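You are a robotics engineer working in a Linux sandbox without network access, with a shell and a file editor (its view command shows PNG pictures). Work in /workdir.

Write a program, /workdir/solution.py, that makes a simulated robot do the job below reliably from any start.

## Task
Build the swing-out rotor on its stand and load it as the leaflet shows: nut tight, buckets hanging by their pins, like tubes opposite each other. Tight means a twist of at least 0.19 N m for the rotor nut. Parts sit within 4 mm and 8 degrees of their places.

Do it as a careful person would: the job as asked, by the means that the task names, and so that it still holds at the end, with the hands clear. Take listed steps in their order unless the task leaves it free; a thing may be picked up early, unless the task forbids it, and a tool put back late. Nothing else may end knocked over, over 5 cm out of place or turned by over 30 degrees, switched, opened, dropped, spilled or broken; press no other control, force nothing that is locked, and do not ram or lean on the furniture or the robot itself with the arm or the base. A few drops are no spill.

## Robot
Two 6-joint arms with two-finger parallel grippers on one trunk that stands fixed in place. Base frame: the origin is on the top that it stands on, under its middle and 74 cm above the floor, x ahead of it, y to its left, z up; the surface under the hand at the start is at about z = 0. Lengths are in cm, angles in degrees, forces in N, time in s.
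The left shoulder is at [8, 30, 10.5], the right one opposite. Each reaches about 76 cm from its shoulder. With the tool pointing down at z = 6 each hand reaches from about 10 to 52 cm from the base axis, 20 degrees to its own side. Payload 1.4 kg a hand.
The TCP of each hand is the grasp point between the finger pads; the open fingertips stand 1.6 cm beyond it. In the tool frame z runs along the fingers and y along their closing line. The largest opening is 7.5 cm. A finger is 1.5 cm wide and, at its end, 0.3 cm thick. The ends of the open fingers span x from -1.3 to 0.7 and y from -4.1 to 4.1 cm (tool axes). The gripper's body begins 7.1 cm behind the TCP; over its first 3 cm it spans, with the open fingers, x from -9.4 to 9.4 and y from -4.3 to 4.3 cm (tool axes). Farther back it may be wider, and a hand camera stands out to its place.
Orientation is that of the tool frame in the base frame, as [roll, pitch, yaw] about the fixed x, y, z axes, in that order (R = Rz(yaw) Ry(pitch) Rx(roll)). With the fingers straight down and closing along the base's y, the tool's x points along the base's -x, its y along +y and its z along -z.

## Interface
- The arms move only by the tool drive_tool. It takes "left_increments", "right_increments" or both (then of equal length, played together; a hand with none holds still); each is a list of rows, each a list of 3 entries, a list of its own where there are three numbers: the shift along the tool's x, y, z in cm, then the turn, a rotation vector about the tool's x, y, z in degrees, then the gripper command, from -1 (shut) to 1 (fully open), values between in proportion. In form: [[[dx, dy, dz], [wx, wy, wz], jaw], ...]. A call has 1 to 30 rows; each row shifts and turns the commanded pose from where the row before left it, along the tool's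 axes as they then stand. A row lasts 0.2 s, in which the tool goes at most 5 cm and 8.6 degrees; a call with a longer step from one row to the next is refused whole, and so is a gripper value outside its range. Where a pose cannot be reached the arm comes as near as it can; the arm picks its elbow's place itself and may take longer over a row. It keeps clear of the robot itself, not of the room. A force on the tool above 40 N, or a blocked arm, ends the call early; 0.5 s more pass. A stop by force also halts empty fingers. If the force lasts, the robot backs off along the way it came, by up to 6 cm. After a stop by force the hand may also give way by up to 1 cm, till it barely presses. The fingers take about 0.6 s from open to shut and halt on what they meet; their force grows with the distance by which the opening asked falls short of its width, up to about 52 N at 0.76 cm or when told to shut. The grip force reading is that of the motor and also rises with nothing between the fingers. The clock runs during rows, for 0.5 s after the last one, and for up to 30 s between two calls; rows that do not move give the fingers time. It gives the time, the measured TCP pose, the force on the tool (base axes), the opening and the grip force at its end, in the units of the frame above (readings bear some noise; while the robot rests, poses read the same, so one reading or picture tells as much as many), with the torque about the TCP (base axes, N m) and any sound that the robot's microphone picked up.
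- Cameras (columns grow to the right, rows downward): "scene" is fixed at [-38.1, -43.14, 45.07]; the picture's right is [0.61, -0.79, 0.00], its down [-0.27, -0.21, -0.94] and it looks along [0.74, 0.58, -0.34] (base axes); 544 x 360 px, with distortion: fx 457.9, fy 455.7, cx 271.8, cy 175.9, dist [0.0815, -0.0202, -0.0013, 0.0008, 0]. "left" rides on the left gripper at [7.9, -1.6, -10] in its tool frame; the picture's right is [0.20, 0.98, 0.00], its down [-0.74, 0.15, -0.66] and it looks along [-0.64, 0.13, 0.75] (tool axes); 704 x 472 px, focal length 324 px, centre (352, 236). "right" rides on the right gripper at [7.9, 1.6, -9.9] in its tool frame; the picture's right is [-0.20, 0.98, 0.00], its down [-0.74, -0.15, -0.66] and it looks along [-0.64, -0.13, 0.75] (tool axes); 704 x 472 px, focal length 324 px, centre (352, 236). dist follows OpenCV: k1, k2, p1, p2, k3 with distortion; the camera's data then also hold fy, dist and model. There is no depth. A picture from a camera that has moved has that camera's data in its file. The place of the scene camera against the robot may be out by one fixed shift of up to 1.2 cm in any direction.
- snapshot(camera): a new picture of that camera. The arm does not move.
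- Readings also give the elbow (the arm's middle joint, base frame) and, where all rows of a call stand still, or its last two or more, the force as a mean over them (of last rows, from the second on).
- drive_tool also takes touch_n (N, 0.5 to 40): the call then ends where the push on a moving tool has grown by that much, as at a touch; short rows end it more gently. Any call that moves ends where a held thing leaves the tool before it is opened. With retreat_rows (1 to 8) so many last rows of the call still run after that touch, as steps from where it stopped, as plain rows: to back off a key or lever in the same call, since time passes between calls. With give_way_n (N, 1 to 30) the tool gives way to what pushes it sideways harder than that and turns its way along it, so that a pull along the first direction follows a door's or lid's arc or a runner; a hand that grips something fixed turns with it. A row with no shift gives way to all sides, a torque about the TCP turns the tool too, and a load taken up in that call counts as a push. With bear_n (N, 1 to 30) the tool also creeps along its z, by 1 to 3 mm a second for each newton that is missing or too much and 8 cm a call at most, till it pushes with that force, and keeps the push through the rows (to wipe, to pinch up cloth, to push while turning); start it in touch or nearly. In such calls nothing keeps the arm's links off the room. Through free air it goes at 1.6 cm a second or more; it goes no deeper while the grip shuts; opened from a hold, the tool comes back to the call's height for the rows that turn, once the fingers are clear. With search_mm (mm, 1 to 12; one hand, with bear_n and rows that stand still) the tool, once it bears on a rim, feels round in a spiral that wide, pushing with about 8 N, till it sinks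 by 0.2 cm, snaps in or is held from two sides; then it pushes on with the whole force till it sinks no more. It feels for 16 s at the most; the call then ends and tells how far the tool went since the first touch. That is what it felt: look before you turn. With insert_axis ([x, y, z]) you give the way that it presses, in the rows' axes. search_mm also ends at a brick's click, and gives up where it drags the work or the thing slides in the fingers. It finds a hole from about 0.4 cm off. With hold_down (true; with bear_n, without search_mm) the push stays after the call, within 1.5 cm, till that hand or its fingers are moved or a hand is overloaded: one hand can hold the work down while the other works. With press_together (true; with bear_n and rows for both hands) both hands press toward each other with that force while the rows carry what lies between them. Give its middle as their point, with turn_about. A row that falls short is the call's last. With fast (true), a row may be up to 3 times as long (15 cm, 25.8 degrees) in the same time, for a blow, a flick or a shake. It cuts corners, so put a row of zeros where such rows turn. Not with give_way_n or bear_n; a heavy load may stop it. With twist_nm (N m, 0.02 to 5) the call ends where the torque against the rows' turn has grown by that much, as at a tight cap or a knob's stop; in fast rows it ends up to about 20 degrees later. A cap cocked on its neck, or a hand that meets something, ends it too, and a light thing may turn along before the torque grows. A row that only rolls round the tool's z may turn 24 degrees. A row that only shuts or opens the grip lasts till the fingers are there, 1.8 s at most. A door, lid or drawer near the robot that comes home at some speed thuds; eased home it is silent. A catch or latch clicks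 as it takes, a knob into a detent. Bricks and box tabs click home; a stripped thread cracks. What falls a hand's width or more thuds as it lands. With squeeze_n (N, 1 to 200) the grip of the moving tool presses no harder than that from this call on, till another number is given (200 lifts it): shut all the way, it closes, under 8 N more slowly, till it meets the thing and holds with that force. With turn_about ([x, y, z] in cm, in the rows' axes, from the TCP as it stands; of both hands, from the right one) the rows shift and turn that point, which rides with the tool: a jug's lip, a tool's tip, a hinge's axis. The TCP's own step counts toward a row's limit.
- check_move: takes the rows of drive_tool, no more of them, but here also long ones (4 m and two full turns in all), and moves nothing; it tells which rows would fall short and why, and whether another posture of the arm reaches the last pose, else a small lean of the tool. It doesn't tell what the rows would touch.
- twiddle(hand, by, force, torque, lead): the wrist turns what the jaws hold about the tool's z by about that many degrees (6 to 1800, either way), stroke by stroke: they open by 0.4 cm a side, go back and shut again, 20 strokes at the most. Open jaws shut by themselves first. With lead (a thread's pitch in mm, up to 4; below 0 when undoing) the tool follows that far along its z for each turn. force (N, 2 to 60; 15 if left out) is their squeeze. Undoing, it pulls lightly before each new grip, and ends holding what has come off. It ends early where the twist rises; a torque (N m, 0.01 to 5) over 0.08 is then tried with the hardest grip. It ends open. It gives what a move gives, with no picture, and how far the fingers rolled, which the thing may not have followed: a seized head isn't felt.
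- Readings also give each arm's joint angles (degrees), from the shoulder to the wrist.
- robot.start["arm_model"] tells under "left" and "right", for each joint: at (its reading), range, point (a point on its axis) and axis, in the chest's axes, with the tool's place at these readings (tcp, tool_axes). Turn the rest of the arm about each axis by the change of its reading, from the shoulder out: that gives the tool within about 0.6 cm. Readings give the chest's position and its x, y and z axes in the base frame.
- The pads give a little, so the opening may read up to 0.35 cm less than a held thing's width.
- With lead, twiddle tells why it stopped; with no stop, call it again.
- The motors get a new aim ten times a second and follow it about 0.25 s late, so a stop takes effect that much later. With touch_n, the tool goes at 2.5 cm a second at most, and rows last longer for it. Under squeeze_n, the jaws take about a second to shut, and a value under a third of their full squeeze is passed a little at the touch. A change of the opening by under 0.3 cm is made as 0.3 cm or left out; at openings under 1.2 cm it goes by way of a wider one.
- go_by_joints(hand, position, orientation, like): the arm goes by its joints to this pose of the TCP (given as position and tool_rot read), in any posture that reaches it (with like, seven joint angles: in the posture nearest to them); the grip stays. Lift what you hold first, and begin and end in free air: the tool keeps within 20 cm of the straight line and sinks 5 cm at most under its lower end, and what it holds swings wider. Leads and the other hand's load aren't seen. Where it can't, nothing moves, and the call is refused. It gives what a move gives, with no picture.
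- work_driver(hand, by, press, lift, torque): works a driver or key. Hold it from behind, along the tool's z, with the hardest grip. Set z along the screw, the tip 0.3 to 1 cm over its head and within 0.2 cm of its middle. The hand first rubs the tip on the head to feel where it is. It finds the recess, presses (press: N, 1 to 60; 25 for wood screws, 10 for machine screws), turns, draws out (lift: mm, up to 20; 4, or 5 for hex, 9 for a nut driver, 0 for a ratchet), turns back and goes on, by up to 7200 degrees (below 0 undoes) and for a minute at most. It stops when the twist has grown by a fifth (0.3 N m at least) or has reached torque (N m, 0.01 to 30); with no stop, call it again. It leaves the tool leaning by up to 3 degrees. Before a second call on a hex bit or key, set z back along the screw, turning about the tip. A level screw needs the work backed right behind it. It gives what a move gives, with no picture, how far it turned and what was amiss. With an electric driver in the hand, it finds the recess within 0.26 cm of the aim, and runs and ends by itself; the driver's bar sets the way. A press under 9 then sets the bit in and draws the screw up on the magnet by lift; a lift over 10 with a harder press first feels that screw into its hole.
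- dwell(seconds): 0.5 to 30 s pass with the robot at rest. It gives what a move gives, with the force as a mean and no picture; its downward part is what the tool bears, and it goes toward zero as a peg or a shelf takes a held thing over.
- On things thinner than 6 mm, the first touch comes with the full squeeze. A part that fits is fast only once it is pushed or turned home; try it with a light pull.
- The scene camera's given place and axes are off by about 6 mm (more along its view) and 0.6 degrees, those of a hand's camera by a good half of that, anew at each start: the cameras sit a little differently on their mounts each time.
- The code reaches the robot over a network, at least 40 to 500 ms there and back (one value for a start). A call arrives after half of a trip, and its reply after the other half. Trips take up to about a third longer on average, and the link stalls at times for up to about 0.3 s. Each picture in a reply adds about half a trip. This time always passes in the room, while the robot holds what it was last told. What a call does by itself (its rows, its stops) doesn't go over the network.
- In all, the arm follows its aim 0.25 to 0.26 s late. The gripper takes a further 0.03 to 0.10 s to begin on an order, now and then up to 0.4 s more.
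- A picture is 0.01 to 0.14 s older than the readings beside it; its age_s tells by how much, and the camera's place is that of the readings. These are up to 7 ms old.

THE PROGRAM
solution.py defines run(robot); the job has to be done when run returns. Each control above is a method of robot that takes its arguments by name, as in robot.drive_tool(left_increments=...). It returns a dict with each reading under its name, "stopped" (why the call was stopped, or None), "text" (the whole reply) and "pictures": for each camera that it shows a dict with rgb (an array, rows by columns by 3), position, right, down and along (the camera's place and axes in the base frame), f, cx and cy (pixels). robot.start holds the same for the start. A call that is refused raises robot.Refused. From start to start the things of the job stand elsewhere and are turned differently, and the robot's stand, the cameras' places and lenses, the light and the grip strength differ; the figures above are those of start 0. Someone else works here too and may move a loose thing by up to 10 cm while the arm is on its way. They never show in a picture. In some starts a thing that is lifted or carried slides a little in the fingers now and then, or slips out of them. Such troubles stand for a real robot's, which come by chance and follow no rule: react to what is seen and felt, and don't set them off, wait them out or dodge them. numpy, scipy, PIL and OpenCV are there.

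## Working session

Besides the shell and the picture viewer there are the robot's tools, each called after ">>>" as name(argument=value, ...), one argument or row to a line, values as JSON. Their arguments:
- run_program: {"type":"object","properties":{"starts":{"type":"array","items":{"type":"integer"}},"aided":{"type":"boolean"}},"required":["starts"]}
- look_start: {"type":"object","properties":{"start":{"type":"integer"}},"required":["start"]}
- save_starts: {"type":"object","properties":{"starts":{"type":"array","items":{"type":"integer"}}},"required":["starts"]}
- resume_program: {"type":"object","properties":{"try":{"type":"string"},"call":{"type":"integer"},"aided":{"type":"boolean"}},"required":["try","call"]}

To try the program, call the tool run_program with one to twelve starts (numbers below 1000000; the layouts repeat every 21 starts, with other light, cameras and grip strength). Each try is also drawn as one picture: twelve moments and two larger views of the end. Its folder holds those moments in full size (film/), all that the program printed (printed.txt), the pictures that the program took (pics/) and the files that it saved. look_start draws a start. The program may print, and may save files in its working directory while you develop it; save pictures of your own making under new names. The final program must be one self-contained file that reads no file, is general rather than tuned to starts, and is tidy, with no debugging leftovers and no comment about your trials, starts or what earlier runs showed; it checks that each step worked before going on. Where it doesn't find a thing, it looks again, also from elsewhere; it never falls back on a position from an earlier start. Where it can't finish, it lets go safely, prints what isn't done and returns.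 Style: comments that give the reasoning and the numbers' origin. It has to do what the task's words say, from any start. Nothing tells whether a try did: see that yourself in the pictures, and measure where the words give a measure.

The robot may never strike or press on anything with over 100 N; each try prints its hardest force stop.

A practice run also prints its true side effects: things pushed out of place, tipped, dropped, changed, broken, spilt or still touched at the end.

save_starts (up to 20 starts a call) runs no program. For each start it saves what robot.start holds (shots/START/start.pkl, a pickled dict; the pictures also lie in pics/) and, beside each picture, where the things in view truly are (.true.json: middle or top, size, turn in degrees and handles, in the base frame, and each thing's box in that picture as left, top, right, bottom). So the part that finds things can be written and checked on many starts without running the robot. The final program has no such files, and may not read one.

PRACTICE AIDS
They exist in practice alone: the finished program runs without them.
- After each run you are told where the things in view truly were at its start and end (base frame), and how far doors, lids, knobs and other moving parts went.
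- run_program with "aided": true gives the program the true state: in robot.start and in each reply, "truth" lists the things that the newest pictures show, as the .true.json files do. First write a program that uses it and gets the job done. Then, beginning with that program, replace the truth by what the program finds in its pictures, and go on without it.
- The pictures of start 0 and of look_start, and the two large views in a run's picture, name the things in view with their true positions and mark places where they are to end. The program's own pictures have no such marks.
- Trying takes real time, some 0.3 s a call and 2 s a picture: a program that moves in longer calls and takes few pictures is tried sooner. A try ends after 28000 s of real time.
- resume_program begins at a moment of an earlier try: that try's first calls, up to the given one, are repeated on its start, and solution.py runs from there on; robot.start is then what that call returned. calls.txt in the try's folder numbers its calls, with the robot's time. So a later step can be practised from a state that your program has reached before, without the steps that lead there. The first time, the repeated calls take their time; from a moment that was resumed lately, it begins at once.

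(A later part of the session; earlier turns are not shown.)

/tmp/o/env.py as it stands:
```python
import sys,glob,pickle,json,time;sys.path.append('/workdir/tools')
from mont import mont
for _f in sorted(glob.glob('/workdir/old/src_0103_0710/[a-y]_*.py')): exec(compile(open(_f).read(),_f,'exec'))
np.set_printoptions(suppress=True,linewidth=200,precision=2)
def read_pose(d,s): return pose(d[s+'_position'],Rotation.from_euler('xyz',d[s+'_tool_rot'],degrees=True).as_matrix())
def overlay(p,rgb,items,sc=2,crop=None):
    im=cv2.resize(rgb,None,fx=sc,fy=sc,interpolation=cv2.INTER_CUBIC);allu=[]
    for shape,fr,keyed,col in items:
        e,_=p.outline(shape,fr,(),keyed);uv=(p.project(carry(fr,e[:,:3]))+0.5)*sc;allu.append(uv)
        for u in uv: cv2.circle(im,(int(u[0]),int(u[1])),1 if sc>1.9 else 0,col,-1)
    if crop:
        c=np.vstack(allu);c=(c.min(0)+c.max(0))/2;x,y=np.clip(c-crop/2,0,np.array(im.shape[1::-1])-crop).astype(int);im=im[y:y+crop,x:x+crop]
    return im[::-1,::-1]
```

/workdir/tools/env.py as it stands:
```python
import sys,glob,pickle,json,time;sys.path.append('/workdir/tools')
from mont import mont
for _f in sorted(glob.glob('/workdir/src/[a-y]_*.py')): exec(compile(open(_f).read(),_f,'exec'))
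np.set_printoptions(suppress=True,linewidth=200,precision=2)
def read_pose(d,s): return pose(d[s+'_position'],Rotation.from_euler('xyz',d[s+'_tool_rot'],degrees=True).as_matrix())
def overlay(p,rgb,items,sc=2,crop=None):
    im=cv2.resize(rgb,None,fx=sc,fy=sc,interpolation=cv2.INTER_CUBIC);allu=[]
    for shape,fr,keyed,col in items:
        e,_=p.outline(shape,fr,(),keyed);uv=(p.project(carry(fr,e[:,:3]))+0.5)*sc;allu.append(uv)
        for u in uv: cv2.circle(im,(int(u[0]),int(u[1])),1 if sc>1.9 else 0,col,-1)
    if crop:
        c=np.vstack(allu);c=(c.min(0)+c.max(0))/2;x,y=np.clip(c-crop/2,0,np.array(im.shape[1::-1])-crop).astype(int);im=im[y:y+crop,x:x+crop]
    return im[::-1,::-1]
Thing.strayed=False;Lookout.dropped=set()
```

```bash
cd /workdir && diff -ru old/src_v2 src; cat tools/sim.py; cat tools/smoke.py; cat tools/build.py
```

```text
diff -ru old/src_v2/b_shapes.py src/b_shapes.py
--- old/src_v2/b_shapes.py	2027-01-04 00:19:23.574675112 +0000
+++ src/b_shapes.py	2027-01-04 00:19:32.029582361 +0000
@@ -210,10 +210,11 @@
     return leaflet
 
 
-YELLOW, RED = ((0.1, 0.45), (-1.6, -0.4)), ((0.55, 1.7), (-0.45, 0.15))
+BRASS, RED = ((0.1, 0.45), (-1.6, -0.4)), ((0.55, 1.7), (-0.45, 0.15))
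+YELLOW = ((-0.02, 0.45), (-1.6, -0.4))  # when overexposed, it has as much green as red
 STAND, ROTOR, LEAFLET = make_stand(), make_rotor(), make_leaflet()
 BUCKET, SLEEVE = make_bucket(), make_sleeve()
-COLLAR = Shape("collar", 1, 1.7, 1.2, (*YELLOW, (-1.5, 0.1))).drum(1.7, 0, 1.2).circle(1.12, 1.2)
+COLLAR = Shape("collar", 1, 1.7, 1.2, (*BRASS, (-1.5, 0.1))).drum(1.7, 0, 1.2).circle(1.12, 1.2)
 COLLAR.probes([(1.4, 1.2), (1.4, 0.7)], 1.7, 1.7)
 WASHER = Shape("washer", 1, 1.5, 0.8, (*PALE, (-0.3, 0.9))).drum(1.5, 0, 0.8).circle(0.42, 0.8)
 WASHER.probes([(1.1, 0.8), (0.8, 0.8)], 1.5, 1.5)
diff -ru old/src_v2/c_picture.py src/c_picture.py
--- old/src_v2/c_picture.py	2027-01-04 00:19:23.574745843 +0000
+++ src/c_picture.py	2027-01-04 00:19:23.592794569 +0000
@@ -1,6 +1,7 @@
 # ---------------------------------------------------------------------------- pictures
 
 PIXEL_NOISE = 0.4  # of one edge sample; generous, as neighbours err alike
+GLARE = math.log(245)  # a pixel this light is overexposed: the table and all pale things look alike
 Fit = collections.namedtuple("Fit", "step info pull quality share count surprise tint merit")
 
 
@@ -84,7 +85,7 @@
 
     def greenest(self):
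         """The tint of the greener of the bright pixels: the table's, if it is in view."""
-        tones = self.some_tones[self.mask[::6, ::6] == 0]
+        tones = self.some_tones[(self.mask[::6, ::6] == 0) & (self.some_tones[..., 2] < GLARE)]
         tones = tones[tones[:, 2] > np.percentile(tones[:, 2], 90) - 0.45]
         green = tones[:, 0] + tones[:, 1]
         return np.median(tones[green <= np.percentile(green, 15) + 0.04, :2], 0)
@@ -92,19 +93,20 @@
     def expose(self):
         """A camera's colour cast stays, while its exposure changes from picture to picture."""
         tones = self.some_tones[self.mask[::6, ::6] == 0]
-        table = norm(tones[:, :2] - self.eye.table_tint) < 0.025
         lights = tones[:, 2]
+        table = (norm(tones[:, :2] - self.eye.table_tint) < 0.025) | (lights > GLARE)
         light = np.median(lights[table]) if table.mean() > 0.03 else np.percentile(lights, 70)
         self.table_tone = np.r_[self.eye.table_tint, light]
 
     def colour(self, shape):
-        """From 0 to 1, how much each pixel has the shape's colour; NaN where the hand is."""
+        """From 0 to 1, how much each pixel has the shape's colour; NaN where it cannot be told."""
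         if shape not in self.colours:
             low, high = np.array(shape.colour, np.float32).T
             tone = self.tone - self.table_tone.astype(np.float32)
             within = np.minimum(tone - low, high - tone) / np.float32([0.02, 0.02, 0.1])
             within = np.minimum(np.minimum(within[..., 0], within[..., 1]), within[..., 2])
-            self.colours[shape] = np.where(self.mask, np.nan, np.clip(within + 0.5, 0, 1))
+            unknown = (self.mask > 0) | (shape not in PARTS and self.tone[..., 2] > GLARE)
+            self.colours[shape] = np.where(unknown, np.nan, np.clip(within + 0.5, 0, 1))
         return self.colours[shape]
 
     def share_of(self, shape, frames, probes):
@@ -245,7 +247,10 @@
                 step = np.linalg.solve(info + prior, pull + prior @ centre)
         matched = (strength > 0) & (abs(offsets - moves @ step) < 0.8)
         # Outlines count most, inner edges less, and those of a clear wall least.
-        quality = np.average(matched, weights=np.interp(sides.sum(1), (0, 1, 2), (0.5, 2, 1)))
+        weights = np.interp(sides.sum(1), (0, 1, 2), (0.5, 2, 1))
+        if any(shape in (ROTOR, WASHER, *TUBES) for shape, *_ in parts):  # glare wipes out theirs
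+            weights[~matched & (pick_pixels(self.tone, pixels)[:, 2] > GLARE)] *= 0.3
+        quality = np.average(matched, weights=weights)
         # Like edges lie side by side on these parts; strength and colour tell the right ones.
         merit = 0.3 * quality + 0.7 * np.mean(matched * np.minimum(strength / (5 * self.grain), 1))
         tint, contrast = 1.0, 0.0
diff -ru old/src_v2/f_map.py src/f_map.py
--- old/src_v2/f_map.py	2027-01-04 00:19:23.574721673 +0000
+++ src/f_map.py	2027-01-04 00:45:23.900180805 +0000
@@ -344,7 +344,8 @@
         def fit_at(frame, restarts):
             pivot = carry(frame, shape.landmark)
             rows, own = self.rows(picture.hand, pivot), lever(pivot - frame[:3, 3]) @ in_axes(frame)
-            doubt = rows @ self.cover @ rows.T + own @ resting(shape, frame, 0.6, height) @ own.T
+            rough = resting(shape, frame, 0.6 + 0.3 * lies(frame), height + 0.1 * lies(frame))
+            doubt = rows @ self.cover @ rows.T + own @ rough @ own.T
             fit = self.try_fit(picture, [Thing(shape, frame, None)], doubt, restarts)
             good = fit and fit.share > 0.5 and fit.surprise < MOST_SURPRISE
             return good and fit.quality > LEAST_QUALITY + 0.1 * lies(frame) and fit, pivot
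@@ -355,7 +356,8 @@
             hidden = [other.hides(carry(inv(at), along), carry(inv(at), picture.camera[:3, 3]), 0.3)
                       for other, at in self.in_front(picture, Thing(shape, frame, None))]
             ghost = lies(frame) and np.any(hidden, 0).mean() > 0.5
-            return not ghost and not self.taken(shape, along, merit).any()
+            look = shape.fallen if lies(frame) else shape
+            return not ghost and not self.taken(look, along, merit).any()
 
         hits, found, height = [], [], PROPPED if prop else 0.02
         for look in [shape, shape.fallen] if fallen and shape.fallen else [shape]:
@@ -386,7 +388,8 @@
         for thing in self.things:
             sure = thing.merit >= merit or thing.shape.name in (shape.name, LEAFLET.name)
             if sure and thing.parent is None:
-                taken |= thing.distance(spots) < 0.7 + 0.4 * min(shape.radius, 6)
+                rolled_up = len(shape.axes) > 1 and thing.shape.name != shape.name
+                taken |= thing.distance(spots) < 0.4 * min(shape.radius, 6) + 0.7 * (not rolled_up)
         return taken
 
     def find_again(self, picture, stand):
diff -ru old/src_v2/g_arm.py src/g_arm.py
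--- old/src_v2/g_arm.py	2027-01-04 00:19:23.574643362 +0000
+++ src/g_arm.py	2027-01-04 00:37:21.585045771 +0000
@@ -14,7 +14,7 @@
         self.aim = self.read  # the commanded pose, which the rows' increments add to
         self.lag = np.zeros(6)  # by how much the aim must lead, coming down; in outward_axes()
         self.opening, self.squeeze = OPEN, 200
-        self.gap = robot.start[side + "_finger_gap"]
+        self.take_in(robot.start)
         self.load = None
         self.parked = False
 
@@ -23,16 +23,14 @@
         self.read, self.gap = self.pose_in(reply), reply[self.side + "_finger_gap"]
         self.twist = reply[self.side + "_ft_torque"][2]  # about the vertical
 
-    def begin(self):
-        """The commanded pose is not told, so this sets it: a little over the present one."""
-        start, aim = self.robot.start, raised(self.read, 2.0)
-        try:
-            self.take_in(self.robot.go_by_joints(hand=self.side, position=aim[:3, 3].tolist(),
-                                                 orientation=start[self.side + "_tool_rot"],
-                                                 like=start[self.side + "_joint angles"]))
-            self.aim = self.read if self.reply["stopped"] else aim
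-        except self.robot.Refused:
-            pass  # then it is within a centimetre of the reading, which arrive() makes up for
+    def reset_aim(self):
+        """The commanded pose is not told, so this sets it: to where the arm is."""
+        position, orientation, joints = (self.reply[f"{self.side}_{name}"]
+                                         for name in ("position", "tool_rot", "joint angles"))
+        self.aim, self.lag = self.read, np.zeros(6)
+        with contextlib.suppress(self.robot.Refused):  # then arrive() makes up for the rest
+            self.take_in(self.robot.go_by_joints(hand=self.side, position=position,
+                                                 orientation=orientation, like=joints))
 
     def rows(self, aims):
         steps = inv(np.array([self.aim, *aims[:-1]])) @ np.array(aims)
@@ -84,10 +82,13 @@
         return self.gap > 0.55 * GRIPS[self.load.shape].width
 
     def follow(self, tools, opening=None):
+        """Goes through these poses in free air."""
+        # Near its body the robot trims rows without a word, which would skew all later ones.
+        if norm(rotvec(self.aim @ inv(self.read))) > 1.7:
+            self.reset_aim()
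         self.opening = self.opening if opening is None else opening
         self.run(self.aims_for(tools))
         if norm(self.true()[:3, 3] - tools[-1][:3, 3]) > 2.5:
-            self.aim = self.read
             raise Trouble(f"the {self.side} arm fell short")
         # Over hundreds of calls the sum of the increments drifts from the robot's own by some
         # millimetres. In free air the reading is unbiased, so the sum is drawn toward it.
@@ -132,8 +133,7 @@
             self.run([above, top, *swing, *down])
             miss = step_between(self.true(), goal, pivot)
             self.lag += self.outward_axes(goal).T @ lever(goal[:3, 3] - pivot) @ miss
-            if norm(self.lag[:3]) > 2.0 or norm(self.lag[3:]) > 5:  # more than friction does
-                self.lag = np.zeros(6)
+            if norm(self.lag[:3]) > 2.0 or norm(self.lag[3:]) > 3.5:  # more than friction does
                 raise Trouble(f"the {self.side} hand is held back")
             if norm(miss[:3] * (1, 1, 0.4)) < within and norm(miss[3:]) < 0.6 + 6 * within:
                 return
diff -ru old/src_v2/i_look.py src/i_look.py
--- old/src_v2/i_look.py	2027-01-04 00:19:23.574762493 +0000
+++ src/i_look.py	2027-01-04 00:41:10.383977197 +0000
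@@ -40,7 +40,7 @@
         """Looks round with both hands, learns their errors and maps the table."""
         pictures = []
         for arm in self.arms:  # nothing is known yet, so straight up and in, then along the ring
-            arm.begin()
+            arm.reset_aim()
             here = self.planner.posture(arm, arm.read)
             way = [here, (here[0], here[1], 16, here[3], 8), (here[0], 24, 19, 0, 12)]
             stops = [(bearing, *NEAR_RING) for bearing in NEAR_BEARINGS[arm.side]]
@@ -222,9 +222,14 @@
         views, clear = self.viewpoints(), []
         # The camera sees 47 by 36 degrees to each side, less what its own hand hides.
         for arm, tool in views:
-            x, y, z = carry(inv(tool @ arm.eye.mount), spots).T
+            camera = tool @ arm.eye.mount
+            x, y, z = carry(inv(camera), spots).T
             clear.append((abs(x) < 0.95 * z) & (y > -0.62 * z) & (y < 0.6 * z)
                          & ((y < -0.1 * z) | (abs(x) > 0.4 * z)) & (z < 42))
+            for thing, height in itertools.product(self.world.of(ROTOR, RACK), (3, 7, 10)):
+                if height <= thing.place[2] + thing.shape.height:  # they hide what is behind them
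+                    passing = spots + (camera[:3, 3] - spots) * height / camera[2, 3]
+                    clear[-1] &= norm((passing - thing.place)[:, :2]) > 8
         clear = np.array(clear, np.float32)
         for _ in range(18):
             best = (clear @ chance).argmax()
diff -ru old/src_v2/j_job.py src/j_job.py
--- old/src_v2/j_job.py	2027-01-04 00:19:23.574693412 +0000
+++ src/j_job.py	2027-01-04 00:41:10.384438238 +0000
@@ -402,14 +402,14 @@
         thing = arm.load
         if not self.lower(arm, seat, max(seat.mouth - 0.7, 0)):
             return False
-        # A part slides the last millimetre of a deep bore by itself. One that was held up may have
-        # slid between the fingers instead, and a tube swings aside unfelt, so it is checked early.
-        for level in [seat.mouth - 2] * (thing.shape in TUBES) + [0.1 if seat.deep else -0.05]:
+        # A part that is held up may slide between the fingers, and a tube swings aside unfelt, so
+        # pictures check the depth. The last centimetre of a deep bore the part can slide by itself.
+        stages = [(seat.mouth - 2, 0.5)] * (thing.shape in TUBES)
+        for level, leeway in stages + [(0.1, 1.1) if seat.deep else (-0.05, 0.35)]:
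             self.lower(arm, seat, level)
             seen = self.look(arm, thing, *seat.chain)[0]
             aside = norm(carry(inv(thing.frame) @ seat.frame, seat.mouth * EZ)[:2])
-            if (seen is False or aside > 1.3
-                    or self.height_over(arm, seat) > level + (0.5 if seat.deep else 0.35)):
+            if seen is False or aside > 1.3 or self.height_over(arm, seat) > level + leeway:
                 return False
         return True
 
@@ -659,6 +659,7 @@
         for arm in self.arms:
             if arm.parked:
                 continue
+            arm.reset_aim()
             arm.play([arm.aim] * 3)
             if arm.load and not arm.holds():
                 self.dropped.add(arm.load.shape)
# kinematic dry run of the whole job on a saved layout
exec(open('/workdir/tools/env.py').read())
things=lambda s:json.load(open('/workdir/tools/lay.json'))[str(s)]
NAME={'rotor stand':STAND,'swing bucket':BUCKET,'tube sleeve':SLEEVE,'thick washer':WASHER,'rotor nut':NUT,'collar':COLLAR,'rotor':ROTOR,'red tube':RED_TUBE,'yellow tube':YELLOW_TUBE,'leaflet':LEAFLET}
V='-v' in sys.argv
class R:
    class Refused(Exception): pass
def play(self,aims,openings=None,**o):
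    self.parked=False;self.aim=self.read=aims[-1]
    self.gap=self.opening if self.opening>0 else getattr(self,'w',0.0);self.reply={self.side+'_contact_force':[0,0,0],self.side+'_ft_torque':[0,0,0],'stopped':None}
Arm.play=play;Arm.reaches=lambda *a:True
Arm.arrive=lambda self,goal,*a,**k:self.play([goal])
class Dry(Job):
    def look(self,arm,*w):
        for t in w:
            if not t.turn_known and not lies(t.frame): t.turn_known=True
        return [True]*len(w)
    def search(self,*a): return True
    def lose(self,t): pass
    def pick(self,arm,thing,grip,*a):
        arm.w=GRIPS[thing.shape].width-0.1;self.pk=(thing.place.round().astype(int)[:2].tolist(),self.planner.posture(arm,grips_on(thing.shape,thing.frame)[grip]).round().astype(int)[[1,3,4]].tolist(),self.merits(arm,thing)[grip]);return Job.pick(self,arm,thing,grip,*a)
    def best_push(self,t,lift):
        r=self.bp=Job.best_push(self,t,lift);return r
    def nudge(self,t):
        if not Job.nudge(self,t): raise Stuck('unreached')
        arm,tool,sh=self.bp;m=carry(t.frame,t.shape.middle);way=unit(sh);L=norm(sh)-1;ax=t.frame[:3,2]*(1,1,0);ac=np.cross(ax,EZ)
        u=np.clip(np.cross(carry(tool,PAD)-m,way)[2]/(np.cross(ax,way)[2]+1e-6)/(t.shape.height/2),-.67,.67);al=np.r_[-1,0,1.]
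        end=carry(t.frame,np.outer(1+al,t.shape.middle))+L*(way+np.outer((1+3*u*al)/(1+3*u*u)-1,ac)*(ac@way))
        t.local=pose((end[1]-m)*(1,1,0))@about(m,lies(t.frame)*(bearing_of(end[-1]-end[0])-bearing_of(t.frame[:3,2]))*EZ)@t.local;self.out.append('push%s%d'%(arm.side[0].upper(),hand_angles(tool)[1]))
    def tighten(self):
        nut=self.world.of(NUT)[0];a,y,p,sw=self.stroke_for(nut);self.out.append('T%s%d/%d'%(a.side[0],PITCHES[p],sw));nut.local=pose(NUT_LEVEL*EZ);self.tight=True
    def let_go(self,arm,seat):
        t=arm.load;po=self.planner.posture(arm,arm.true()).round().astype(int)
        if V: print(' ',t.shape.name,arm.side[0],'from %s %s m%.1f'%self.pk,'->',seat.frame[:3,3].round(),po[[1,3,4]])
        self.out.append('%s%s%d%s'%(t.shape.name[0],arm.side[0].upper(),round(self.pk[1][2]),'' if seat.parent else '*'))
        L=arm.linkage;b=L.sign[2]*(L.solve(raised(arm.true(),seat.mouth)[None])[0][0,2]-L.zero[2])
        if b<45: self.out[-1]+='(b%d)'%b
        Job.let_go(self,arm,seat);arm.w=0
def make(s):
    r=R();r.start=pickle.load(open('/workdir/shots/%d/start.pkl'%s,'rb'));J=Dry(r);J.world=J.planner.world=Map(J.arms);J.out=[]
    for x in things(s):
        if x['name'] in NAME:
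            sh=NAME[x['name']];t=J.world.add(sh,upright((*x['centre'][:2],TUBE_FOOT*(sh in TUBES)),x['yaw']),spread(.01,.1));t.turn_known=True
        if x['name']=='tube holder': J.world.add(RACK,upright((*x['centre'][:2],0),x['yaw']),spread(0,0))
    if not J.world.of(RACK): J.place_rack()
    J.world.table=np.ones((len(TABLE_X),len(TABLE_Y)),np.float32);J.world.table[TABLE_X<-2]=-1
    d=pickle.load(open('/workdir/tools/tab/tab%d.pkl'%s,'rb'));k=list(d);J.world.table=d[k[0]];J.world.find_wall()
    for a in J.arms: a.aim=a.read=J.planner.tools_at(a,[mirrored(a,PARKED)])[0];a.gap=a.opening=0.;a.parked=True
    J.lack=[sh.name[:3] for sh in J.missing()]+['leaf']*(not J.world.of(LEAFLET));return J
if __name__=='__main__':
  for s in [int(a) for a in sys.argv[1:] if a[0]!='-']:
    J=make(s);t0=time.time()
    try:
        if hasattr(Job,'clear_ahead'): J.clear_ahead()
        J.work()
    except (Trouble,Stuck) as e: J.out.append('FAIL %s'%e)
    print(s,J.world.of(STAND)[0].place[:2].round(),J.lack,' '.join(J.out),'%.0fs'%(time.time()-t0),flush=True)
# runs solution.py against a fake robot that replays a saved survey, until the pictures run out
import pickle,os,sys,runpy,numpy as np
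os.makedirs('/tmp/smoke',exist_ok=True);os.chdir('/tmp/smoke');os.system('rm -f /tmp/smoke/*')
st,log=pickle.load(open('/workdir/runs/029_start49/log.pkl','rb'))
g=runpy.run_path('/workdir/solution.py');G=g['run'].__globals__
from scipy.spatial.transform import Rotation as Ro
class R:
    start=st;n=0
    class Refused(Exception): pass
    def __init__(s): s.T={k:G['pose'](st[k+'_position'],Ro.from_euler('xyz',st[k+'_tool_rot'],degrees=True).as_matrix()) for k in('left','right')};s.gap={k:7.5 for k in s.T}
    def rep(s):
        r=dict(stopped=None,text='')
        for k,T in s.T.items(): r.update({k+'_position':T[:3,3].tolist(),k+'_tool_rot':Ro.from_matrix(T[:3,:3]).as_euler('xyz',degrees=True).tolist(),k+'_finger_gap':s.gap[k],k+'_ft_torque':[0,0,0],k+'_contact_force':[0,0,0]})
        return r
    def go_by_joints(s,hand,position,**k): s.T[hand][:3,3]=position;return s.rep()
    def check_move(s,**k): return s.rep()
    def drive_tool(s,**k):
        for side in s.T:
            for a,b,j in k.get(side+'_increments',[]): s.T[side]=s.T[side]@G['pose'](a,G['rot'](b));s.gap[side]=(j+1)*3.75
        return s.rep()
    def snapshot(s,camera):
        s.n+=1
        return dict(log[s.n-1] if s.n<=len(log) and log[s.n-1]['cam']==camera else [e for e in log if e['cam']==camera][-1])
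G['SPARE_ROUNDS']=0
g['run'](R())
import glob,sys,os
def source(dev=False):
    return '\n\n\n'.join(open(f).read().strip('\n') for f in sorted(glob.glob('/workdir/src/[a-y]_*.py')))+'\n'
if __name__=='__main__':
    s=source()
    for extra in sys.argv[1:]: s+='\n\n'+open(extra).read()
    compile(s,'solution.py','exec');open('/workdir/solution.py','w').write(s);print(len(s.splitlines()),'lines')
```

```bash
cd /workdir && cat src/g_arm.py && sed -n 205,275p src/c_picture.py; cat tools/simall.sh
```

```text
# ---------------------------------------------------------------------------- moving an arm

class Arm(Hand):
    """Drives one arm through true poses."""

    # A swing that dies away leaves each joint in the middle of its band of friction.
    SHAKE = np.repeat((2.0, -1.5, 1.1, -0.8, 0.5, -0.25, 0.0), 2)
    SHAKE_AXES = unit(np.mgrid[1:4, -3:4, -3:4].reshape(3, -1).T)
    DROP = 1.2  # the last stretch of every approach leads down, so that friction acts alike

    def __init__(self, robot, side):
        super().__init__(robot.start, side)
        self.robot = robot
        self.aim = self.read  # the commanded pose, which the rows' increments add to
        self.lag = np.zeros(6)  # by how much the aim must lead, coming down; in outward_axes()
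        self.opening, self.squeeze = OPEN, 200
        self.take_in(robot.start)
        self.load = None
        self.parked = False

    def take_in(self, reply):
        self.reply = reply
        self.read, self.gap = self.pose_in(reply), reply[self.side + "_finger_gap"]
        self.twist = reply[self.side + "_ft_torque"][2]  # about the vertical

    def reset_aim(self):
        """The commanded pose is not told, so this sets it: to where the arm is."""
        position, orientation, joints = (self.reply[f"{self.side}_{name}"]
                                         for name in ("position", "tool_rot", "joint angles"))
        self.aim, self.lag = self.read, np.zeros(6)
        with contextlib.suppress(self.robot.Refused):  # then arrive() makes up for the rest
            self.take_in(self.robot.go_by_joints(hand=self.side, position=position,
                                                 orientation=orientation, like=joints))

    def rows(self, aims):
        steps = inv(np.array([self.aim, *aims[:-1]])) @ np.array(aims)
        jaw = float(2 * self.opening / OPEN - 1)
        return {self.side + "_increments": [[step[:3, 3].tolist(), rotvec(step).tolist(), jaw]
                                            for step in steps]}

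    def reaches(self, tool):
        """Asks the robot, which keeps a margin of its own from its body."""
        return "fall short" not in self.robot.check_move(**self.rows(self.aims_for([tool])))["text"]

    def play(self, aims):
        """Commands one pose a row. Returns why the robot stopped early, if it did."""
        self.parked = False
        for first in range(0, len(aims), 30):
            part = aims[first:first + 30]
            try:
                self.take_in(self.robot.drive_tool(**self.rows(part), squeeze_n=self.squeeze))
            except self.robot.Refused as refusal:
                return str(refusal)
            self.aim = part[-1]
            if self.reply["stopped"] or "out of reach" in self.reply["text"]:
                self.aim = self.read
                return self.reply["stopped"] or "out of reach"
        return None

    def outward_axes(self, tools):
        """Turns a step in axes that swing with the arm (x outward, z up) into the base's axes."""
        bearings = bearing_of(tools[..., :3, 3] - self.foot)
        return in_axes(rot(np.multiply.outer(bearings, EZ)))

    def aims_for(self, tools):
        reads = self.to_read(np.array(tools))
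        steps = self.outward_axes(reads) @ self.lag
        return pose(reads[:, :3, 3] + steps[:, :3], rot(steps[:, 3:]) @ reads[:, :3, :3])

    def run(self, aims):
        """Plays aims, with further rows between those too far apart, and comes to rest."""
        aims = [self.aim, *aims]
        stopped = self.play([*(aim for pair in zip(aims, aims[1:]) for aim in between(*pair, 4, 8)),
                             aims[-1]])
        if self.load and not self.holds():
            raise Trouble(f"the {self.load.shape.name} has slipped out of the fingers")
        if stopped:
            raise Trouble(f"the {self.side} arm was stopped: {stopped}")

    def holds(self):
        """Whether the load is still between the fingers, if only by a narrower part of it."""
        return self.gap > 0.55 * GRIPS[self.load.shape].width

    def follow(self, tools, opening=None):
        """Goes through these poses in free air."""
        # Near its body the robot trims rows without a word, which would skew all later ones.
        if norm(rotvec(self.aim @ inv(self.read))) > 1.7:
            self.reset_aim()
        self.opening = self.opening if opening is None else opening
        self.run(self.aims_for(tools))
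        if norm(self.true()[:3, 3] - tools[-1][:3, 3]) > 2.5:
            raise Trouble(f"the {self.side} arm fell short")
        # Over hundreds of calls the sum of the increments drifts from the robot's own by some
        # millimetres. In free air the reading is unbiased, so the sum is drawn toward it.
        tcp = self.aim[:3, 3]
        self.aim = nudged(self.aim, 0.2 * step_between(self.aim, self.read, tcp), tcp)

    def rise(self, height):
        """Moves straight up; slowly at first, while a part may still be in its hole."""
        self.run(raised(self.aim, np.r_[np.arange(0.3, height, 0.9), height]))

    def sink(self, depth):
        self.run(raised(self.aim, np.linspace(0, -depth, int(abs(depth) / 0.4) + 3)[1:]))

    def set_opening(self, opening):
        self.opening = min(opening, OPEN)
        self.run([self.aim])

    def shut(self, squeeze):
        self.squeeze, self.opening = squeeze, 0.0
        self.run([self.aim] * 2)

    def shake(self, aim, pivot, amounts):
        """Aims that swing about the pivot, round the axis that stirs all joints best."""
        joints = lever(pivot - aim[:3, 3]) @ self.effects(aim[None])[0, :, :6]
        swing = self.linkage.solve(aim[None])[2][0, 1]  # the shoulder's axis
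        axes = self.SHAKE_AXES @ np.array([swing, np.cross(swing, EZ), EZ])
        stir = abs(np.linalg.pinv(joints, 1e-3)[:, 3:] @ axes.T).min(0)
        axis = axes[stir.argmax()] * min(0.8 / stir.max(), 1.8)
        return [about(pivot, amount * axis) @ aim for amount in amounts]

    def arrive(self, goal, pivot, within, tries=4):
        """Comes down to a pose until the pivot, riding with the tool, is that near its place."""
        miss = step_between(self.true(), goal, pivot)
        for attempt in range(tries):
            aim = self.aims_for([goal])[0]
            top = raised(aim, self.DROP)
            above = raised(self.aim, max(top[2, 3] - self.aim[2, 3], 0))
            # A small miss is mended without the swing, which scatters by half a millimetre itself.
            rough = norm(miss[:2]) > 0.22 or norm(miss[3:]) > 1.3
            swing = self.shake(top, pivot + self.DROP * EZ, self.SHAKE) if rough else []
            down = raised(aim, self.DROP * np.array([0.7, 0.4, 0.2, 0.07, 0]))
            self.run([above, top, *swing, *down])
            miss = step_between(self.true(), goal, pivot)
            self.lag += self.outward_axes(goal).T @ lever(goal[:3, 3] - pivot) @ miss
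            if norm(self.lag[:3]) > 2.0 or norm(self.lag[3:]) > 3.5:  # more than friction does
                raise Trouble(f"the {self.side} hand is held back")
            if norm(miss[:3] * (1, 1, 0.4)) < within and norm(miss[3:]) < 0.6 + 6 * within:
                return
        """How much of the shape's colour lies on its own sides of these edge samples (0 to 1).

        Also tells how well the colour keeps to those sides (-1 to 1).
        """
        beside = pixels[:, None] + np.c_[[2.5, -2.5]] * normals[:, None]
        tint = pick_pixels(self.colour(shape), beside, cv2.INTER_NEAREST, beyond=math.nan)
        tint = np.nan_to_num(tint, nan=0.5)
        return (np.average(tint, weights=sides + 1e-9),
                (((tint - 0.5) * (2 * sides - 1)).sum(1) * sides.any(1)).mean())

    def fit(self, parts, pivot, spread, start=None):
        """Fits parts to the edges as one body, from a pose whose error has this covariance.

        Each part is given as shape, pose, what may hide it, and whether its turn is known. The
        result's step about the pivot leads to the fitted pose; info and pull are the normal
        equations of the picture alone. None means that too little is in view.
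        """
        prior = inv(spread + 1e-6 * np.eye(6))
        step = np.zeros(6) if start is None else start
        for stage, reach in enumerate((0, 6, 4, 3, 2, 2)):
            motion = nudged(np.eye(4), step, pivot)
            if stage in (0, 1, 3):
                edges, sides, share = self.outlines(parts, motion, stage < 3)
                if len(edges) < 16:
                    return None
            pixels, normals, moves = self.linearise(edges, motion, pivot + step[:3])
            if reach:
                offsets, strength = self.find_edges(pixels, normals, reach)
            else:
                doubt = math.sqrt(np.percentile(((moves @ spread) * moves).sum(1), 90))
                if doubt < 1.5:
                    continue
                far = min(3 * doubt // 2 * 2, 50 if start is None else 10)
                offsets = normals @ self.best_shift(pixels, normals, far)
                strength = np.full(len(edges), 0.3 * self.grain)
            offsets = offsets + moves @ step
            centre = start if start is not None and stage < 2 else np.zeros(6)
            for _ in range(4):  # reweighted least squares, so that stray edges lose their say
                miss = offsets - moves @ step
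                weight = np.minimum(strength / (4 * self.grain), 1) / PIXEL_NOISE ** 2
                weight = weight / (1 + (miss / (0.25 * reach)) ** 2) if reach else weight
                info, pull = (moves.T * weight) @ moves, (moves.T * weight) @ offsets
                step = np.linalg.solve(info + prior, pull + prior @ centre)
        matched = (strength > 0) & (abs(offsets - moves @ step) < 0.8)
        # Outlines count most, inner edges less, and those of a clear wall least.
        weights = np.interp(sides.sum(1), (0, 1, 2), (0.5, 2, 1))
        if any(shape in (ROTOR, WASHER, *TUBES) for shape, *_ in parts):  # glare wipes out theirs
            weights[~matched & (pick_pixels(self.tone, pixels)[:, 2] > GLARE)] *= 0.3
        quality = np.average(matched, weights=weights)
        # Like edges lie side by side on these parts; strength and colour tell the right ones.
        merit = 0.3 * quality + 0.7 * np.mean(matched * np.minimum(strength / (5 * self.grain), 1))
        tint, contrast = 1.0, 0.0
        if len(parts) == 1 and parts[0][0] in PARTS:
            tint, contrast = self.colour_across(parts[0][0], pixels, normals, sides)
        surprise = step @ prior @ step
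        return Fit(step, info, pull, quality, share, len(edges), surprise, tint,
                   merit + 0.35 * contrast - surprise / 200)

    def find_turn(self, shape, frame, others):
        """The turn at which the pins or the square shaft match; None where it is not clear."""
        turns = np.arange(0, shape.period, 2.5)
        merits = np.zeros(len(turns))
        # In pixels, the 0.8 mm by which a pin's tip may be off between two of these turns.
        blur = max(0.9, 0.08 * self.focal / norm(carry(frame, shape.landmark) - self.camera[:3, 3]))
        for k, turn in enumerate(turns):
            turned = frame @ upright((0, 0, 0), turn)
            edges = self.outline(shape, turned, others)[0]
            edges = edges[edges[:, 6] > 0]
            if len(edges):
                pixels, normals, _ = self.linearise(edges, turned, EZ)
                offsets, strength = self.find_edges(pixels, normals, round(2 * blur))
cd /workdir;(timeout 560 python3 tools/sim.py 0 1 2 3 4 5 6 7 8 9 > /tmp/a.txt 2>&1 & timeout 560 python3 tools/sim.py 10 11 12 13 14 15 16 17 18 19 > /tmp/b.txt 2>&1; wait); cat /tmp/a.txt /tmp/b.txt | uniq | cut -c1-220
```

```bash
cd /workdir && sed -n 1,420p src/j_job.py
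```

```text
# ---------------------------------------------------------------------------- the job

class Seat(typing.NamedTuple):
    """A place for a part, at `local` in the parent thing's frame (or on the table).

    The part passes over the parent when it is `entry` higher, and begins to fit at `mouth`
    higher, where it should be `within` that much of the middle. If `keyed`, its turn matters.
    """

    parent: typing.Optional[Thing]
    local: np.ndarray
    entry: float
    mouth: float
    within: float
    keyed: bool = True

    @property
    def frame(self):
        """Upright under the mouth, even if the parent is a bucket that hangs a little askew."""
        if not self.parent:
            return self.local
        frame = self.parent.frame @ self.local
        return upright(carry(frame, self.mouth * EZ) - self.mouth * EZ, yaw_of(frame))

    @property
    def deep(self):
        """Whether it is a long smooth bore, which guides the part by itself."""
        return self.mouth > 5

    @property
    def chain(self):
        return [self.parent, *self.parent.bearers] if self.parent else []

    def in_view(self, arm, tool):
        """Whether its mouth is well inside the picture's near edge, 36 degrees off the middle."""
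        _, down, along = carry(inv(tool @ arm.eye.mount), carry(self.frame, self.mouth * EZ))
        return down > -0.6 * along


ROTOR_LEVEL = SHOULDER + COLLAR.height
WASHER_LEVEL = ROTOR_LEVEL + ROTOR.height
NUT_LEVEL = WASHER_LEVEL + WASHER.height
THREAD = 0.8  # the nut drops on to the stud until it is this far from the washer
TWIST = 0.29  # N m beyond friction: 0.19 is asked, and the stand begins to spin at about 0.8
SLEEVE_FLOOR, TUBE_FLOOR = 0.8, 0.6  # of a sleeve in its bucket, and of a tube in its sleeve
ORDER = ([COLLAR], [ROTOR], [WASHER], [NUT], [BUCKET], [SLEEVE], TUBES)
TOLERANCE = (0.4, 8.0)  # how far off and how askew the task lets a part sit
SPARE_ROUNDS = 14  # for troubles, in each step of the leaflet
REGRIP = -30.0  # the merit of a grip on a lying part that will only do to lay it down elsewhere
HOVER = 1.4  # the room under a part, or under the fingertips, before they come down


def clearance(shape, frame):
    """How high a hand rises from its grip for the fingertips to be well over the part."""
    return HOVER + (shape.radius + 0.8 if lies(frame) else shape.height - GRIPS[shape].floor)


def pick_lift(shape, frame):
    """How high a hand stands over its grip to look, and to draw the part out."""
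    return RACK.height + 1 if shape in TUBES and not lies(frame) else clearance(shape, frame)


def spot_at(frame, keyed=False):
    """A place on the table to set a part down on for a while."""
    return Seat(None, frame, 0.5, 0.0, 0.5, keyed)


def home_of(thing):
    """The place where a part stands now: on the table, or in a hole of the rack."""
    frame, depth = upright(thing.place, yaw_of(thing.frame)), RACK.height - TUBE_FOOT
    return Seat(None, frame, depth + 0.5, depth, 0.15) if thing.shape in TUBES else spot_at(frame)


def by_foot(shape, local):
    """Whether a part with this pose in the tool frame is held far below its head."""
    return carry(inv(local), PAD)[2] < GRIPS[shape].floor - 2


def slant_of(local):
    """The pitch at which a hand holds a part upright, given the part's pose in the tool frame."""
    return math.degrees(math.atan2(-local[0, 2], -local[2, 2]))


def slant_cost(shape, pitch):
    """What a hand's pitch costs in fitting a part: the camera must look down on the close fits.

    Past 33 degrees it loses sight of a tube's tip, but that finds its hole from 5 mm off.
    """
    cost = np.where(pitch > 33, 3.0, 0.0) if shape in TUBES else np.where(pitch > 47, np.inf, 0.0)
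    return np.where((pitch < -25) | (pitch > 78), np.inf, cost)


def trouble_cost(arm, thing):
    """What each grip on a part costs for the troubles that like grips gave: three rule it out."""
    tools = grips_on(thing.shape, thing.frame)
    count = np.zeros(tools.shape[:2])
    for tool in (tool for each, tool in thing.failed if each is arm):
        steps = (inv(tool) @ tools).reshape(-1, 4, 4)
        count.flat += np.exp(-(norm(rotvec(steps)) / 25) ** 2 - (norm(steps[:, :3, 3]) / 5) ** 2)
    return np.where(count > 2.5, np.inf, 3 * np.maximum(count, count ** 3))


class Job(Lookout):
    inspected = tight = reviewed = False
    fruitless = 0  # searches
    targets = ()  # the seats still to try for the held part, the best first
    target = None  # the one that it is being fitted into

    def seats_for(self, shape):
        """The free seats for this kind of part, farthest first, as a hand reaches over the near."""
        world = self.world
        if shape is BUCKET:
            place = pose((FORK_RADIUS, 0, FORK_FLOOR + PIN_RADIUS - PIN_HEIGHT))
            seats = [Seat(world.of(ROTOR)[0], upright((0, 0, 0), yaw) @ place, 6.3, 1.0, 0.06)
                     for yaw in range(0, 360, 90)]
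        elif shape is SLEEVE or shape in TUBES:
            holder, floor, within = ((BUCKET, SLEEVE_FLOOR, 0.06) if shape is SLEEVE
                                     else (SLEEVE, TUBE_FLOOR, 0.15))
            seats = [Seat(thing, pose(floor * EZ), holder.height - floor, holder.height - floor,
                          within) for thing in world.of(holder) if thing.seat]
        else:
            level, mouth, within = {COLLAR: (SHOULDER, SHAFT_TOP, 0.09),
                                    ROTOR: (ROTOR_LEVEL, SHAFT_TOP, 0.05),
                                    WASHER: (WASHER_LEVEL, STUD_TOP, 0.05),
                                    NUT: (NUT_LEVEL + THREAD, STUD_TOP, 0.05)}[shape]
            seats = [Seat(world.of(STAND)[0], pose(level * EZ), STUD_TOP - level, mouth - level,
                          within)]
        done = [thing for thing in world.of(*(TUBES if shape in TUBES else [shape])) if thing.seat]

        def allowed(seat):
            # Seats side by side are 9 cm apart, opposite ones 12.7. Like tubes go opposite.
            apart = [(norm(seat.frame[:2, 3] - thing.place[:2]), thing.shape) for thing in done]
            return all(distance > 4 and (shape not in TUBES or (distance > 11) == (other is shape))
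                       for distance, other in apart)

        return sorted(filter(allowed, seats), key=self.nearness)

    def nearness(self, seat):
        return -norm(seat.frame[:3, 3] - self.arms[0].foot)

    def under(self, seat):
        """What a seat rests on: the grips are made to pass it closely."""
        on_stand = seat.parent and seat.parent.shape is STAND
        return [thing for thing in self.world.things
                if thing is seat.parent or (on_stand and thing.parent is seat.parent)]

    def merits(self, arm, thing, frame=None, seat=None):
        """The merit of each grip on a part: where it stands or would stand, or in a seat."""
        shape = thing.shape
        frame = seat.frame if seat else thing.frame if frame is None else frame
        lift = seat.entry + HOVER if seat else pick_lift(shape, frame)
        skip = [thing, *self.under(seat)] if seat else [thing, thing.parent]
        tools = grips_on(shape, frame)
        return self.planner.merit(arm, tools, lift, opening_for(shape, frame), skip)

    def room_at(self, spots, thing):
        """How far each of these spots on the table is from all that stands there but one thing."""
        return np.min([other.distance(spots.reshape(-1, 3)) for other in self.world.things
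                       if not other.parent and other is not thing], 0).reshape(spots.shape[:-1])

    def free_spots(self, thing, radius):
        """Spots on the table with this much room and some to spare, to set a part down on."""
        width = int(4 * radius + 8)
        table = cv2.blur(self.world.table, (width, width)).ravel()
        spots = TABLE_GRID[(table > -0.1) & (TABLE_GRID % 2 == 0).all(1)]
        for other in self.world.things:
            if other is not thing:
                spots = spots[other.distance(spots) > radius + 3.5 + 3 * (other.shape is STAND)]
        return spots[norm(spots - MAST_PLACE) > 14 + radius]

    def handovers(self, thing, period, picks, ends):
        """Options, as plan() lists them, to set a part down for the other hand or a better grip."""
        last = max(self.arms, key=lambda arm: ends[arm].max())
        spots = self.free_spots(thing, thing.shape.radius)
        for arm in (arm for arm in self.arms if np.isfinite(picks[arm].max())):
            cost = sum((norm(spots - each.foot) - best) ** 2
                       for each, best in ((last, 28), (arm, 33 + 10 * (arm is last))))
            for _ in range(min(5, len(spots))):
                spot = spots[cost.argmin()]
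                cost[norm(spots - spot) < 5] = np.inf
                there = {each: self.merits(each, thing, upright(spot)) for each in {arm, last}}
                for k in range(int(period // 10) or 1):
                    put, take = (np.roll(there[each], -k, 0) if period else
                                 over_turns(there[each], 0) for each in (arm, last))
                    rest = (take + ends[last]).max() / 2 - 2.5
                    yield ((picks[arm] + over_turns(put, period)) / 2 + rest, arm,
                           spot_at(upright(spot, YAWS[k]), period > 0))

    def righting(self, thing, at_seat):
        """The merit of each grip on a lying part for what follows, given the pitches' at its seat.

        The hand tips by a right angle. Then a tube goes to its seat, and others on to the table.
        """
        shape, frame, pitch = thing.shape, thing.frame, LYING_PITCHES + 90 - 180 * BEHIND
        if shape in TUBES:
            merits = np.interp(pitch, PITCHES, np.maximum(at_seat, REGRIP), REGRIP, REGRIP)
        else:  # beyond these pitches the hand would meet the table, or a finger the bucket's pin
            fits = (pitch < 75) & (pitch > (0 if shape is BUCKET else -57))
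            merits = np.where(fits, (48 - abs(pitch)) / 4 - 3 * BEHIND, REGRIP)
        merits = np.where(SWIVEL, REGRIP - 2, np.where(BY_FOOT, REGRIP, merits))
        # If it is swivelled, its other end must not be pressed against anything.
        ways = heading(bearing_of(frame[:3, 2]) + 180 * (1 - BY_FOOT) + SWIVEL)
        spots = carry(grips_on(shape, frame)[:, 0], [PAD]) + np.c_[[0.4, 0.8]] * shape.height * ways
        free = self.room_at(spots, thing).min(1, keepdims=True) > shape.radius + 0.4
        return np.where((SWIVEL == 0) | free, merits, -np.inf)

    def plan(self, thing, seat):
        """The best way to take a part toward its seat: merit, arm, grip and where it goes next."""
        shape, fallen = thing.shape, lies(thing.frame)
        period = shape.period if thing.turn_known else 0
        picks = {arm: self.merits(arm, thing) - trouble_cost(arm, thing) for arm in self.arms}
        ends = {arm: over_turns(self.merits(arm, thing, seat=seat), period)
                - slant_cost(shape, PITCHES) for arm in self.arms}
        if fallen:
            ends = {arm: self.righting(thing, ends[arm].max(0)) for arm in self.arms}
        options = [(picks[arm] + ends[arm], arm, seat) for arm in self.arms]
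        if shape not in TUBES and not fallen and max(merits.max() for merits, *_ in options) < 0.4:
            options += self.handovers(thing, period, picks, ends)
        merits, arm, target = max(options, key=lambda option: option[0].max())
        return merits.max(), arm, np.unravel_index(merits.argmax(), merits.shape), target

    def inspect(self, thing, enough, others=()):
        """Looks at a thing from close by and from different sides, until it was seen often enough.

        For each picture that showed it, tells which of the others were seen.
        """
        sightings, used = [], []
        for _ in range(enough + 3):
            top = max(each.place[2] + each.shape.height for each in [thing, *others])
            tools = pose([*thing.place[:2], top + 3], hand_axes(YAWS[:, None], PITCHES))
            merits = np.array([self.planner.merit(arm, tools, 1.3, OPEN, ()) for arm in self.arms])
            for yaw in used:
                merits -= 2 * np.exp(-(wrap(YAWS - yaw) / 35) ** 2)[:, None]
            if not np.isfinite(merits.max()):
                break
            arm, yaw, pitch = np.unravel_index(merits.argmax(), merits.shape)
            used.append(YAWS[yaw])
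            self.move(self.arms[arm], tools[yaw, pitch], OPEN)
            seen, *rest = self.look(self.arms[arm], thing, *others)
            sightings += [rest] if seen else []
            if len(sightings) == enough or thing not in self.world.things:
                break
        return sightings

    def headroom(self, arm, tool, gap, least, *skip):
        """How far a hand can go straight up from a pose: at best until it is over all parts."""
        lifts = np.arange(least, max(12.5 - tool[2, 3], least + 0.5), 1.0)
        tools = raised(tool, lifts)
        free = ((self.planner.leeway(arm, tools) > 2)
                & (self.planner.room(arm, tools, gap, arm.load, skip) > 0.5))
        return lifts[max(np.cumprod(free).sum() - 1, 0)]

    def pick(self, arm, thing, grip):
        """Takes a part. Returns False, with empty hand, if it stands otherwise than planned."""
        shape, planned, turn_known = thing.shape, thing.frame, thing.turn_known
        low, opening = clearance(shape, planned), opening_for(shape, planned)
        high = self.headroom(arm, grips_on(shape, planned)[grip], opening,
                             pick_lift(shape, planned), thing)
        for k, lift in enumerate([high, low] if high > low + 2 else [low]):
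            goal = raised(grips_on(shape, thing.frame)[grip], lift)
            if k == 0:
                self.move(arm, goal, opening)
            else:
                arm.follow([goal])
            seen = self.look(arm, thing)[0]
            if seen is False or (seen is None and lift == low):
                raise Trouble(f"the {shape.name} is not where it was")
            change = step_between(planned, thing.frame, thing.landmark)
            turned = (shape.period or lies(planned)) and abs(change[5]) > 10
            if norm(change[:3]) > 1.2 or turned or thing.turn_known != turn_known:
                return False
        if not turn_known and not lies(planned):
            raise Trouble(f"the pins of the {shape.name} are not seen")
        if not arm.reaches(raised(grips_on(shape, thing.frame)[grip], -0.3)):
            raise Trouble(f"the arm does not get down to the {shape.name}")
        for _ in range(3):
            goal = grips_on(shape, thing.frame)[grip]
            arm.arrive(goal, goal[:3, 3], 0.12, tries=2)
            if self.look(arm, thing)[0] is False:
                raise Trouble(f"the {shape.name} has moved away")
            miss = grips_on(shape, thing.frame)[grip][:3, 3] - arm.true()[:3, 3]
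            if norm(miss[:2]) < 0.22 and abs(miss[2]) < 0.12:
                break
        self.grasp(arm, thing)
        # A lying part may have its other end under the rotor.
        arm.rise(self.headroom(arm, arm.true(), arm.gap, 1.5) if lies(planned) else high)
        return True

    def grasp(self, arm, thing):
        """Shuts the fingers on a part, which then rides with the hand in the map."""
        shape, local = thing.shape, inv(arm.true()) @ thing.frame
        arm.shut(GRIPS[shape].squeeze)
        # The pads give by up to 0.35. A lying part may be held by its narrower foot, or askew.
        excess = arm.gap - GRIPS[shape].width + 0.6 * by_foot(shape, local)
        if not -0.55 - 0.7 * lies(thing.frame) < excess < 0.35 + 1.8 * lies(thing.frame):
            raise Trouble(f"the fingers missed the {shape.name}")
        # They set the part midway between them, and parallel to them unless it jams.
        at = carry(inv(local), PAD) * EZ
        held, axis = carry(local, at), local[:3, 2]
        askew = math.degrees(math.asin(axis[1]))
        jam = np.clip(excess / 0.7, 0, 1) * (abs(askew) > 12)
        straighten = about(held, unit(np.cross(EY, axis)) * askew * (1 - jam))
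        doubt = spread(0.08, 2.0 if shape in TUBES else 1.2) + jam * spread(0.2, 4)
        self.world.put(thing, arm, pose(-held[1] * EY) @ straighten @ local,
                       lever(-at) @ doubt @ lever(-at).T)
        arm.load, thing.seat, thing.checked, self.target = thing, None, False, None

    def turned(self, arm, seat):
        """The seat in the turn that suits the held part best; None if there is no such turn."""
        shape, local = arm.load.shape, arm.load.local
        if seat.mouth and (by_foot(shape, local) or np.isinf(slant_cost(shape, slant_of(local)))):
            return None
        turns = pose(axes=rot(np.outer(np.arange(0, 360, seat.keyed and shape.period or 10), EZ)))
        merits = self.planner.merit(arm, seat.frame @ turns @ inv(local), seat.entry + HOVER,
                                    arm.gap + 1.0, self.under(seat))
        if not np.isfinite(merits.max()):
            return None
        return seat._replace(local=seat.local @ turns[merits.argmax()])

    def bring(self, arm, seat):
        """Brings the held part over its seat. Returns the seat in the turn that is to be used."""
        tool = raised(seat.frame @ inv(arm.load.local), seat.entry + HOVER)
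        if seat.parent and not seat.in_view(arm, tool):
            # A long part in a slanting hand hides its seat, so first look from farther back.
            ahead = heading(hand_angles(tool)[0])
            views = np.array([pose(up * EZ - back * ahead) @ tool
                              for back in (3, 6, 9, 12, 15) for up in (0, 1.5, 3, 5, -3)])
            good = ((self.planner.leeway(arm, views) > 2)
                    & (self.planner.room(arm, views, arm.gap, arm.load) > 0.6)
                    & [seat.in_view(arm, view) for view in views])
            if good.any():
                self.move(arm, views[good.argmax()])
                self.sight(arm, seat)
        for _ in range(2):  # once more if the part or its seat turns out to have shifted
            seat = self.target = self.turned(arm, seat)
            if not seat:
                raise Trouble(f"the {arm.load.shape.name} has slid too far in the fingers")
            self.move(arm, raised(seat.frame @ inv(arm.load.local), seat.entry + HOVER))
            self.sight(arm, seat)
            miss = step_between(arm.load.frame, raised(seat.frame, seat.entry + HOVER),
                                arm.load.place)
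            if norm(miss[:3]) < 1.2 and norm(miss[3:5]) < 4:
                break
        return seat

    def sight(self, arm, seat):
        """Measures the held part and its seat in one picture."""
        self.world.loosen(arm.load, 0.001 * slacks_of(arm.load)[0] + spread(0.01, 0.1))
        seen = self.look(arm, arm.load, *seat.chain)
        if seen[0] is False:  # it may have swung far
            self.world.loosen(arm.load, 8 * slacks_of(arm.load)[0])
            seen = self.look(arm, arm.load, *seat.chain)
        if not seen[0] and seat.mouth:  # unseen, it can only be set down on the table
            self.targets = [each for k, each in enumerate(self.targets) if k < 1 or not each.mouth]
            raise Trouble(f"the {arm.load.shape.name} is not seen in the hand")
        if False in seen[1:] and not any(seen[1:]):
            raise Trouble(f"the {seat.parent.shape.name} is not where it was")

    def line_up(self, arm, seat, height):
        """Holds the part this high over its seat, and corrects until a picture agrees."""
        for _ in range(4):
            wanted = raised(seat.frame, height)
            arm.arrive(wanted @ inv(arm.load.local), wanted[:3, 3], seat.within)
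            self.sight(arm, seat)
            miss = step_between(arm.load.frame, raised(seat.frame, height), arm.load.place)
            twist = abs(miss[5]) if arm.load.shape.period and seat.mouth else 0
            if norm(miss[:2]) < 1.3 * seat.within and norm(miss[3:5]) < 1.5 and twist < 1:
                break

    @staticmethod
    def height_over(arm, seat):
        return arm.load.landmark[2] - carry(seat.frame, arm.load.shape.landmark)[2]

    def lower(self, arm, seat, level):
        """Lowers the held part to a level over its seat. Tells if it got there."""
        start = self.height_over(arm, seat)
        for asked in np.linspace(start, level, max(int((start - level) / 1.3), 0) + 2)[1:]:
            arm.sink(self.height_over(arm, seat) - asked)
            # The arm gives way by 1 cm to 10 N, so a part that is held up is pressed gently.
            for size in (0.1, 0.2, 0.3, None):
                height = self.height_over(arm, seat)
                if height < asked + 0.22:
                    break
                if size is None:
                    return False
                self.wiggle(arm, size)
                if height < seat.mouth - 0.2:  # it is in its hole, so friction holds it back
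                    arm.sink(np.clip(self.height_over(arm, seat) - asked, 0, 0.35))
        return True

    @staticmethod
    def wiggle(arm, size):
        """Feels round for the hole, rocking the part so that it does not jam."""
        aim, place, angles = arm.aim, arm.load.place, np.arange(12) * 60.0
        rocked = arm.shake(aim, place, 1.2 * np.sin(np.radians(angles * 1.5 + 45)))
        twists = 16 * size * (arm.load.shape.period > 0) * np.sin(np.radians(angles / 2))
        arm.run([*(pose(size * heading(angle)) @ about(place, twist * EZ) @ each
                   for angle, twist, each in zip(angles, twists, rocked)), aim])

    def push_home(self, arm, seat):
        """Lowers a part that is lined up all the way. Tells if it went in."""
        thing = arm.load
        if not self.lower(arm, seat, max(seat.mouth - 0.7, 0)):
            return False
        # A part that is held up may slide between the fingers, and a tube swings aside unfelt, so
        # pictures check the depth. The last centimetre of a deep bore the part can slide by itself.
        stages = [(seat.mouth - 2, 0.5)] * (thing.shape in TUBES)
        for level, leeway in stages + [(0.1, 1.1) if seat.deep else (-0.05, 0.35)]:
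            self.lower(arm, seat, level)
            seen = self.look(arm, thing, *seat.chain)[0]
            aside = norm(carry(inv(thing.frame) @ seat.frame, seat.mouth * EZ)[:2])
            if seen is False or aside > 1.3 or self.height_over(arm, seat) > level + leeway:
                return False
        return True

    def insert(self, arm, seat):
        """Puts the held part into its seat. Returns the seat in the turn that the part has."""
        seat = self.bring(arm, seat)
        if not seat.mouth:
            self.line_up(arm, seat, 0.7)
```

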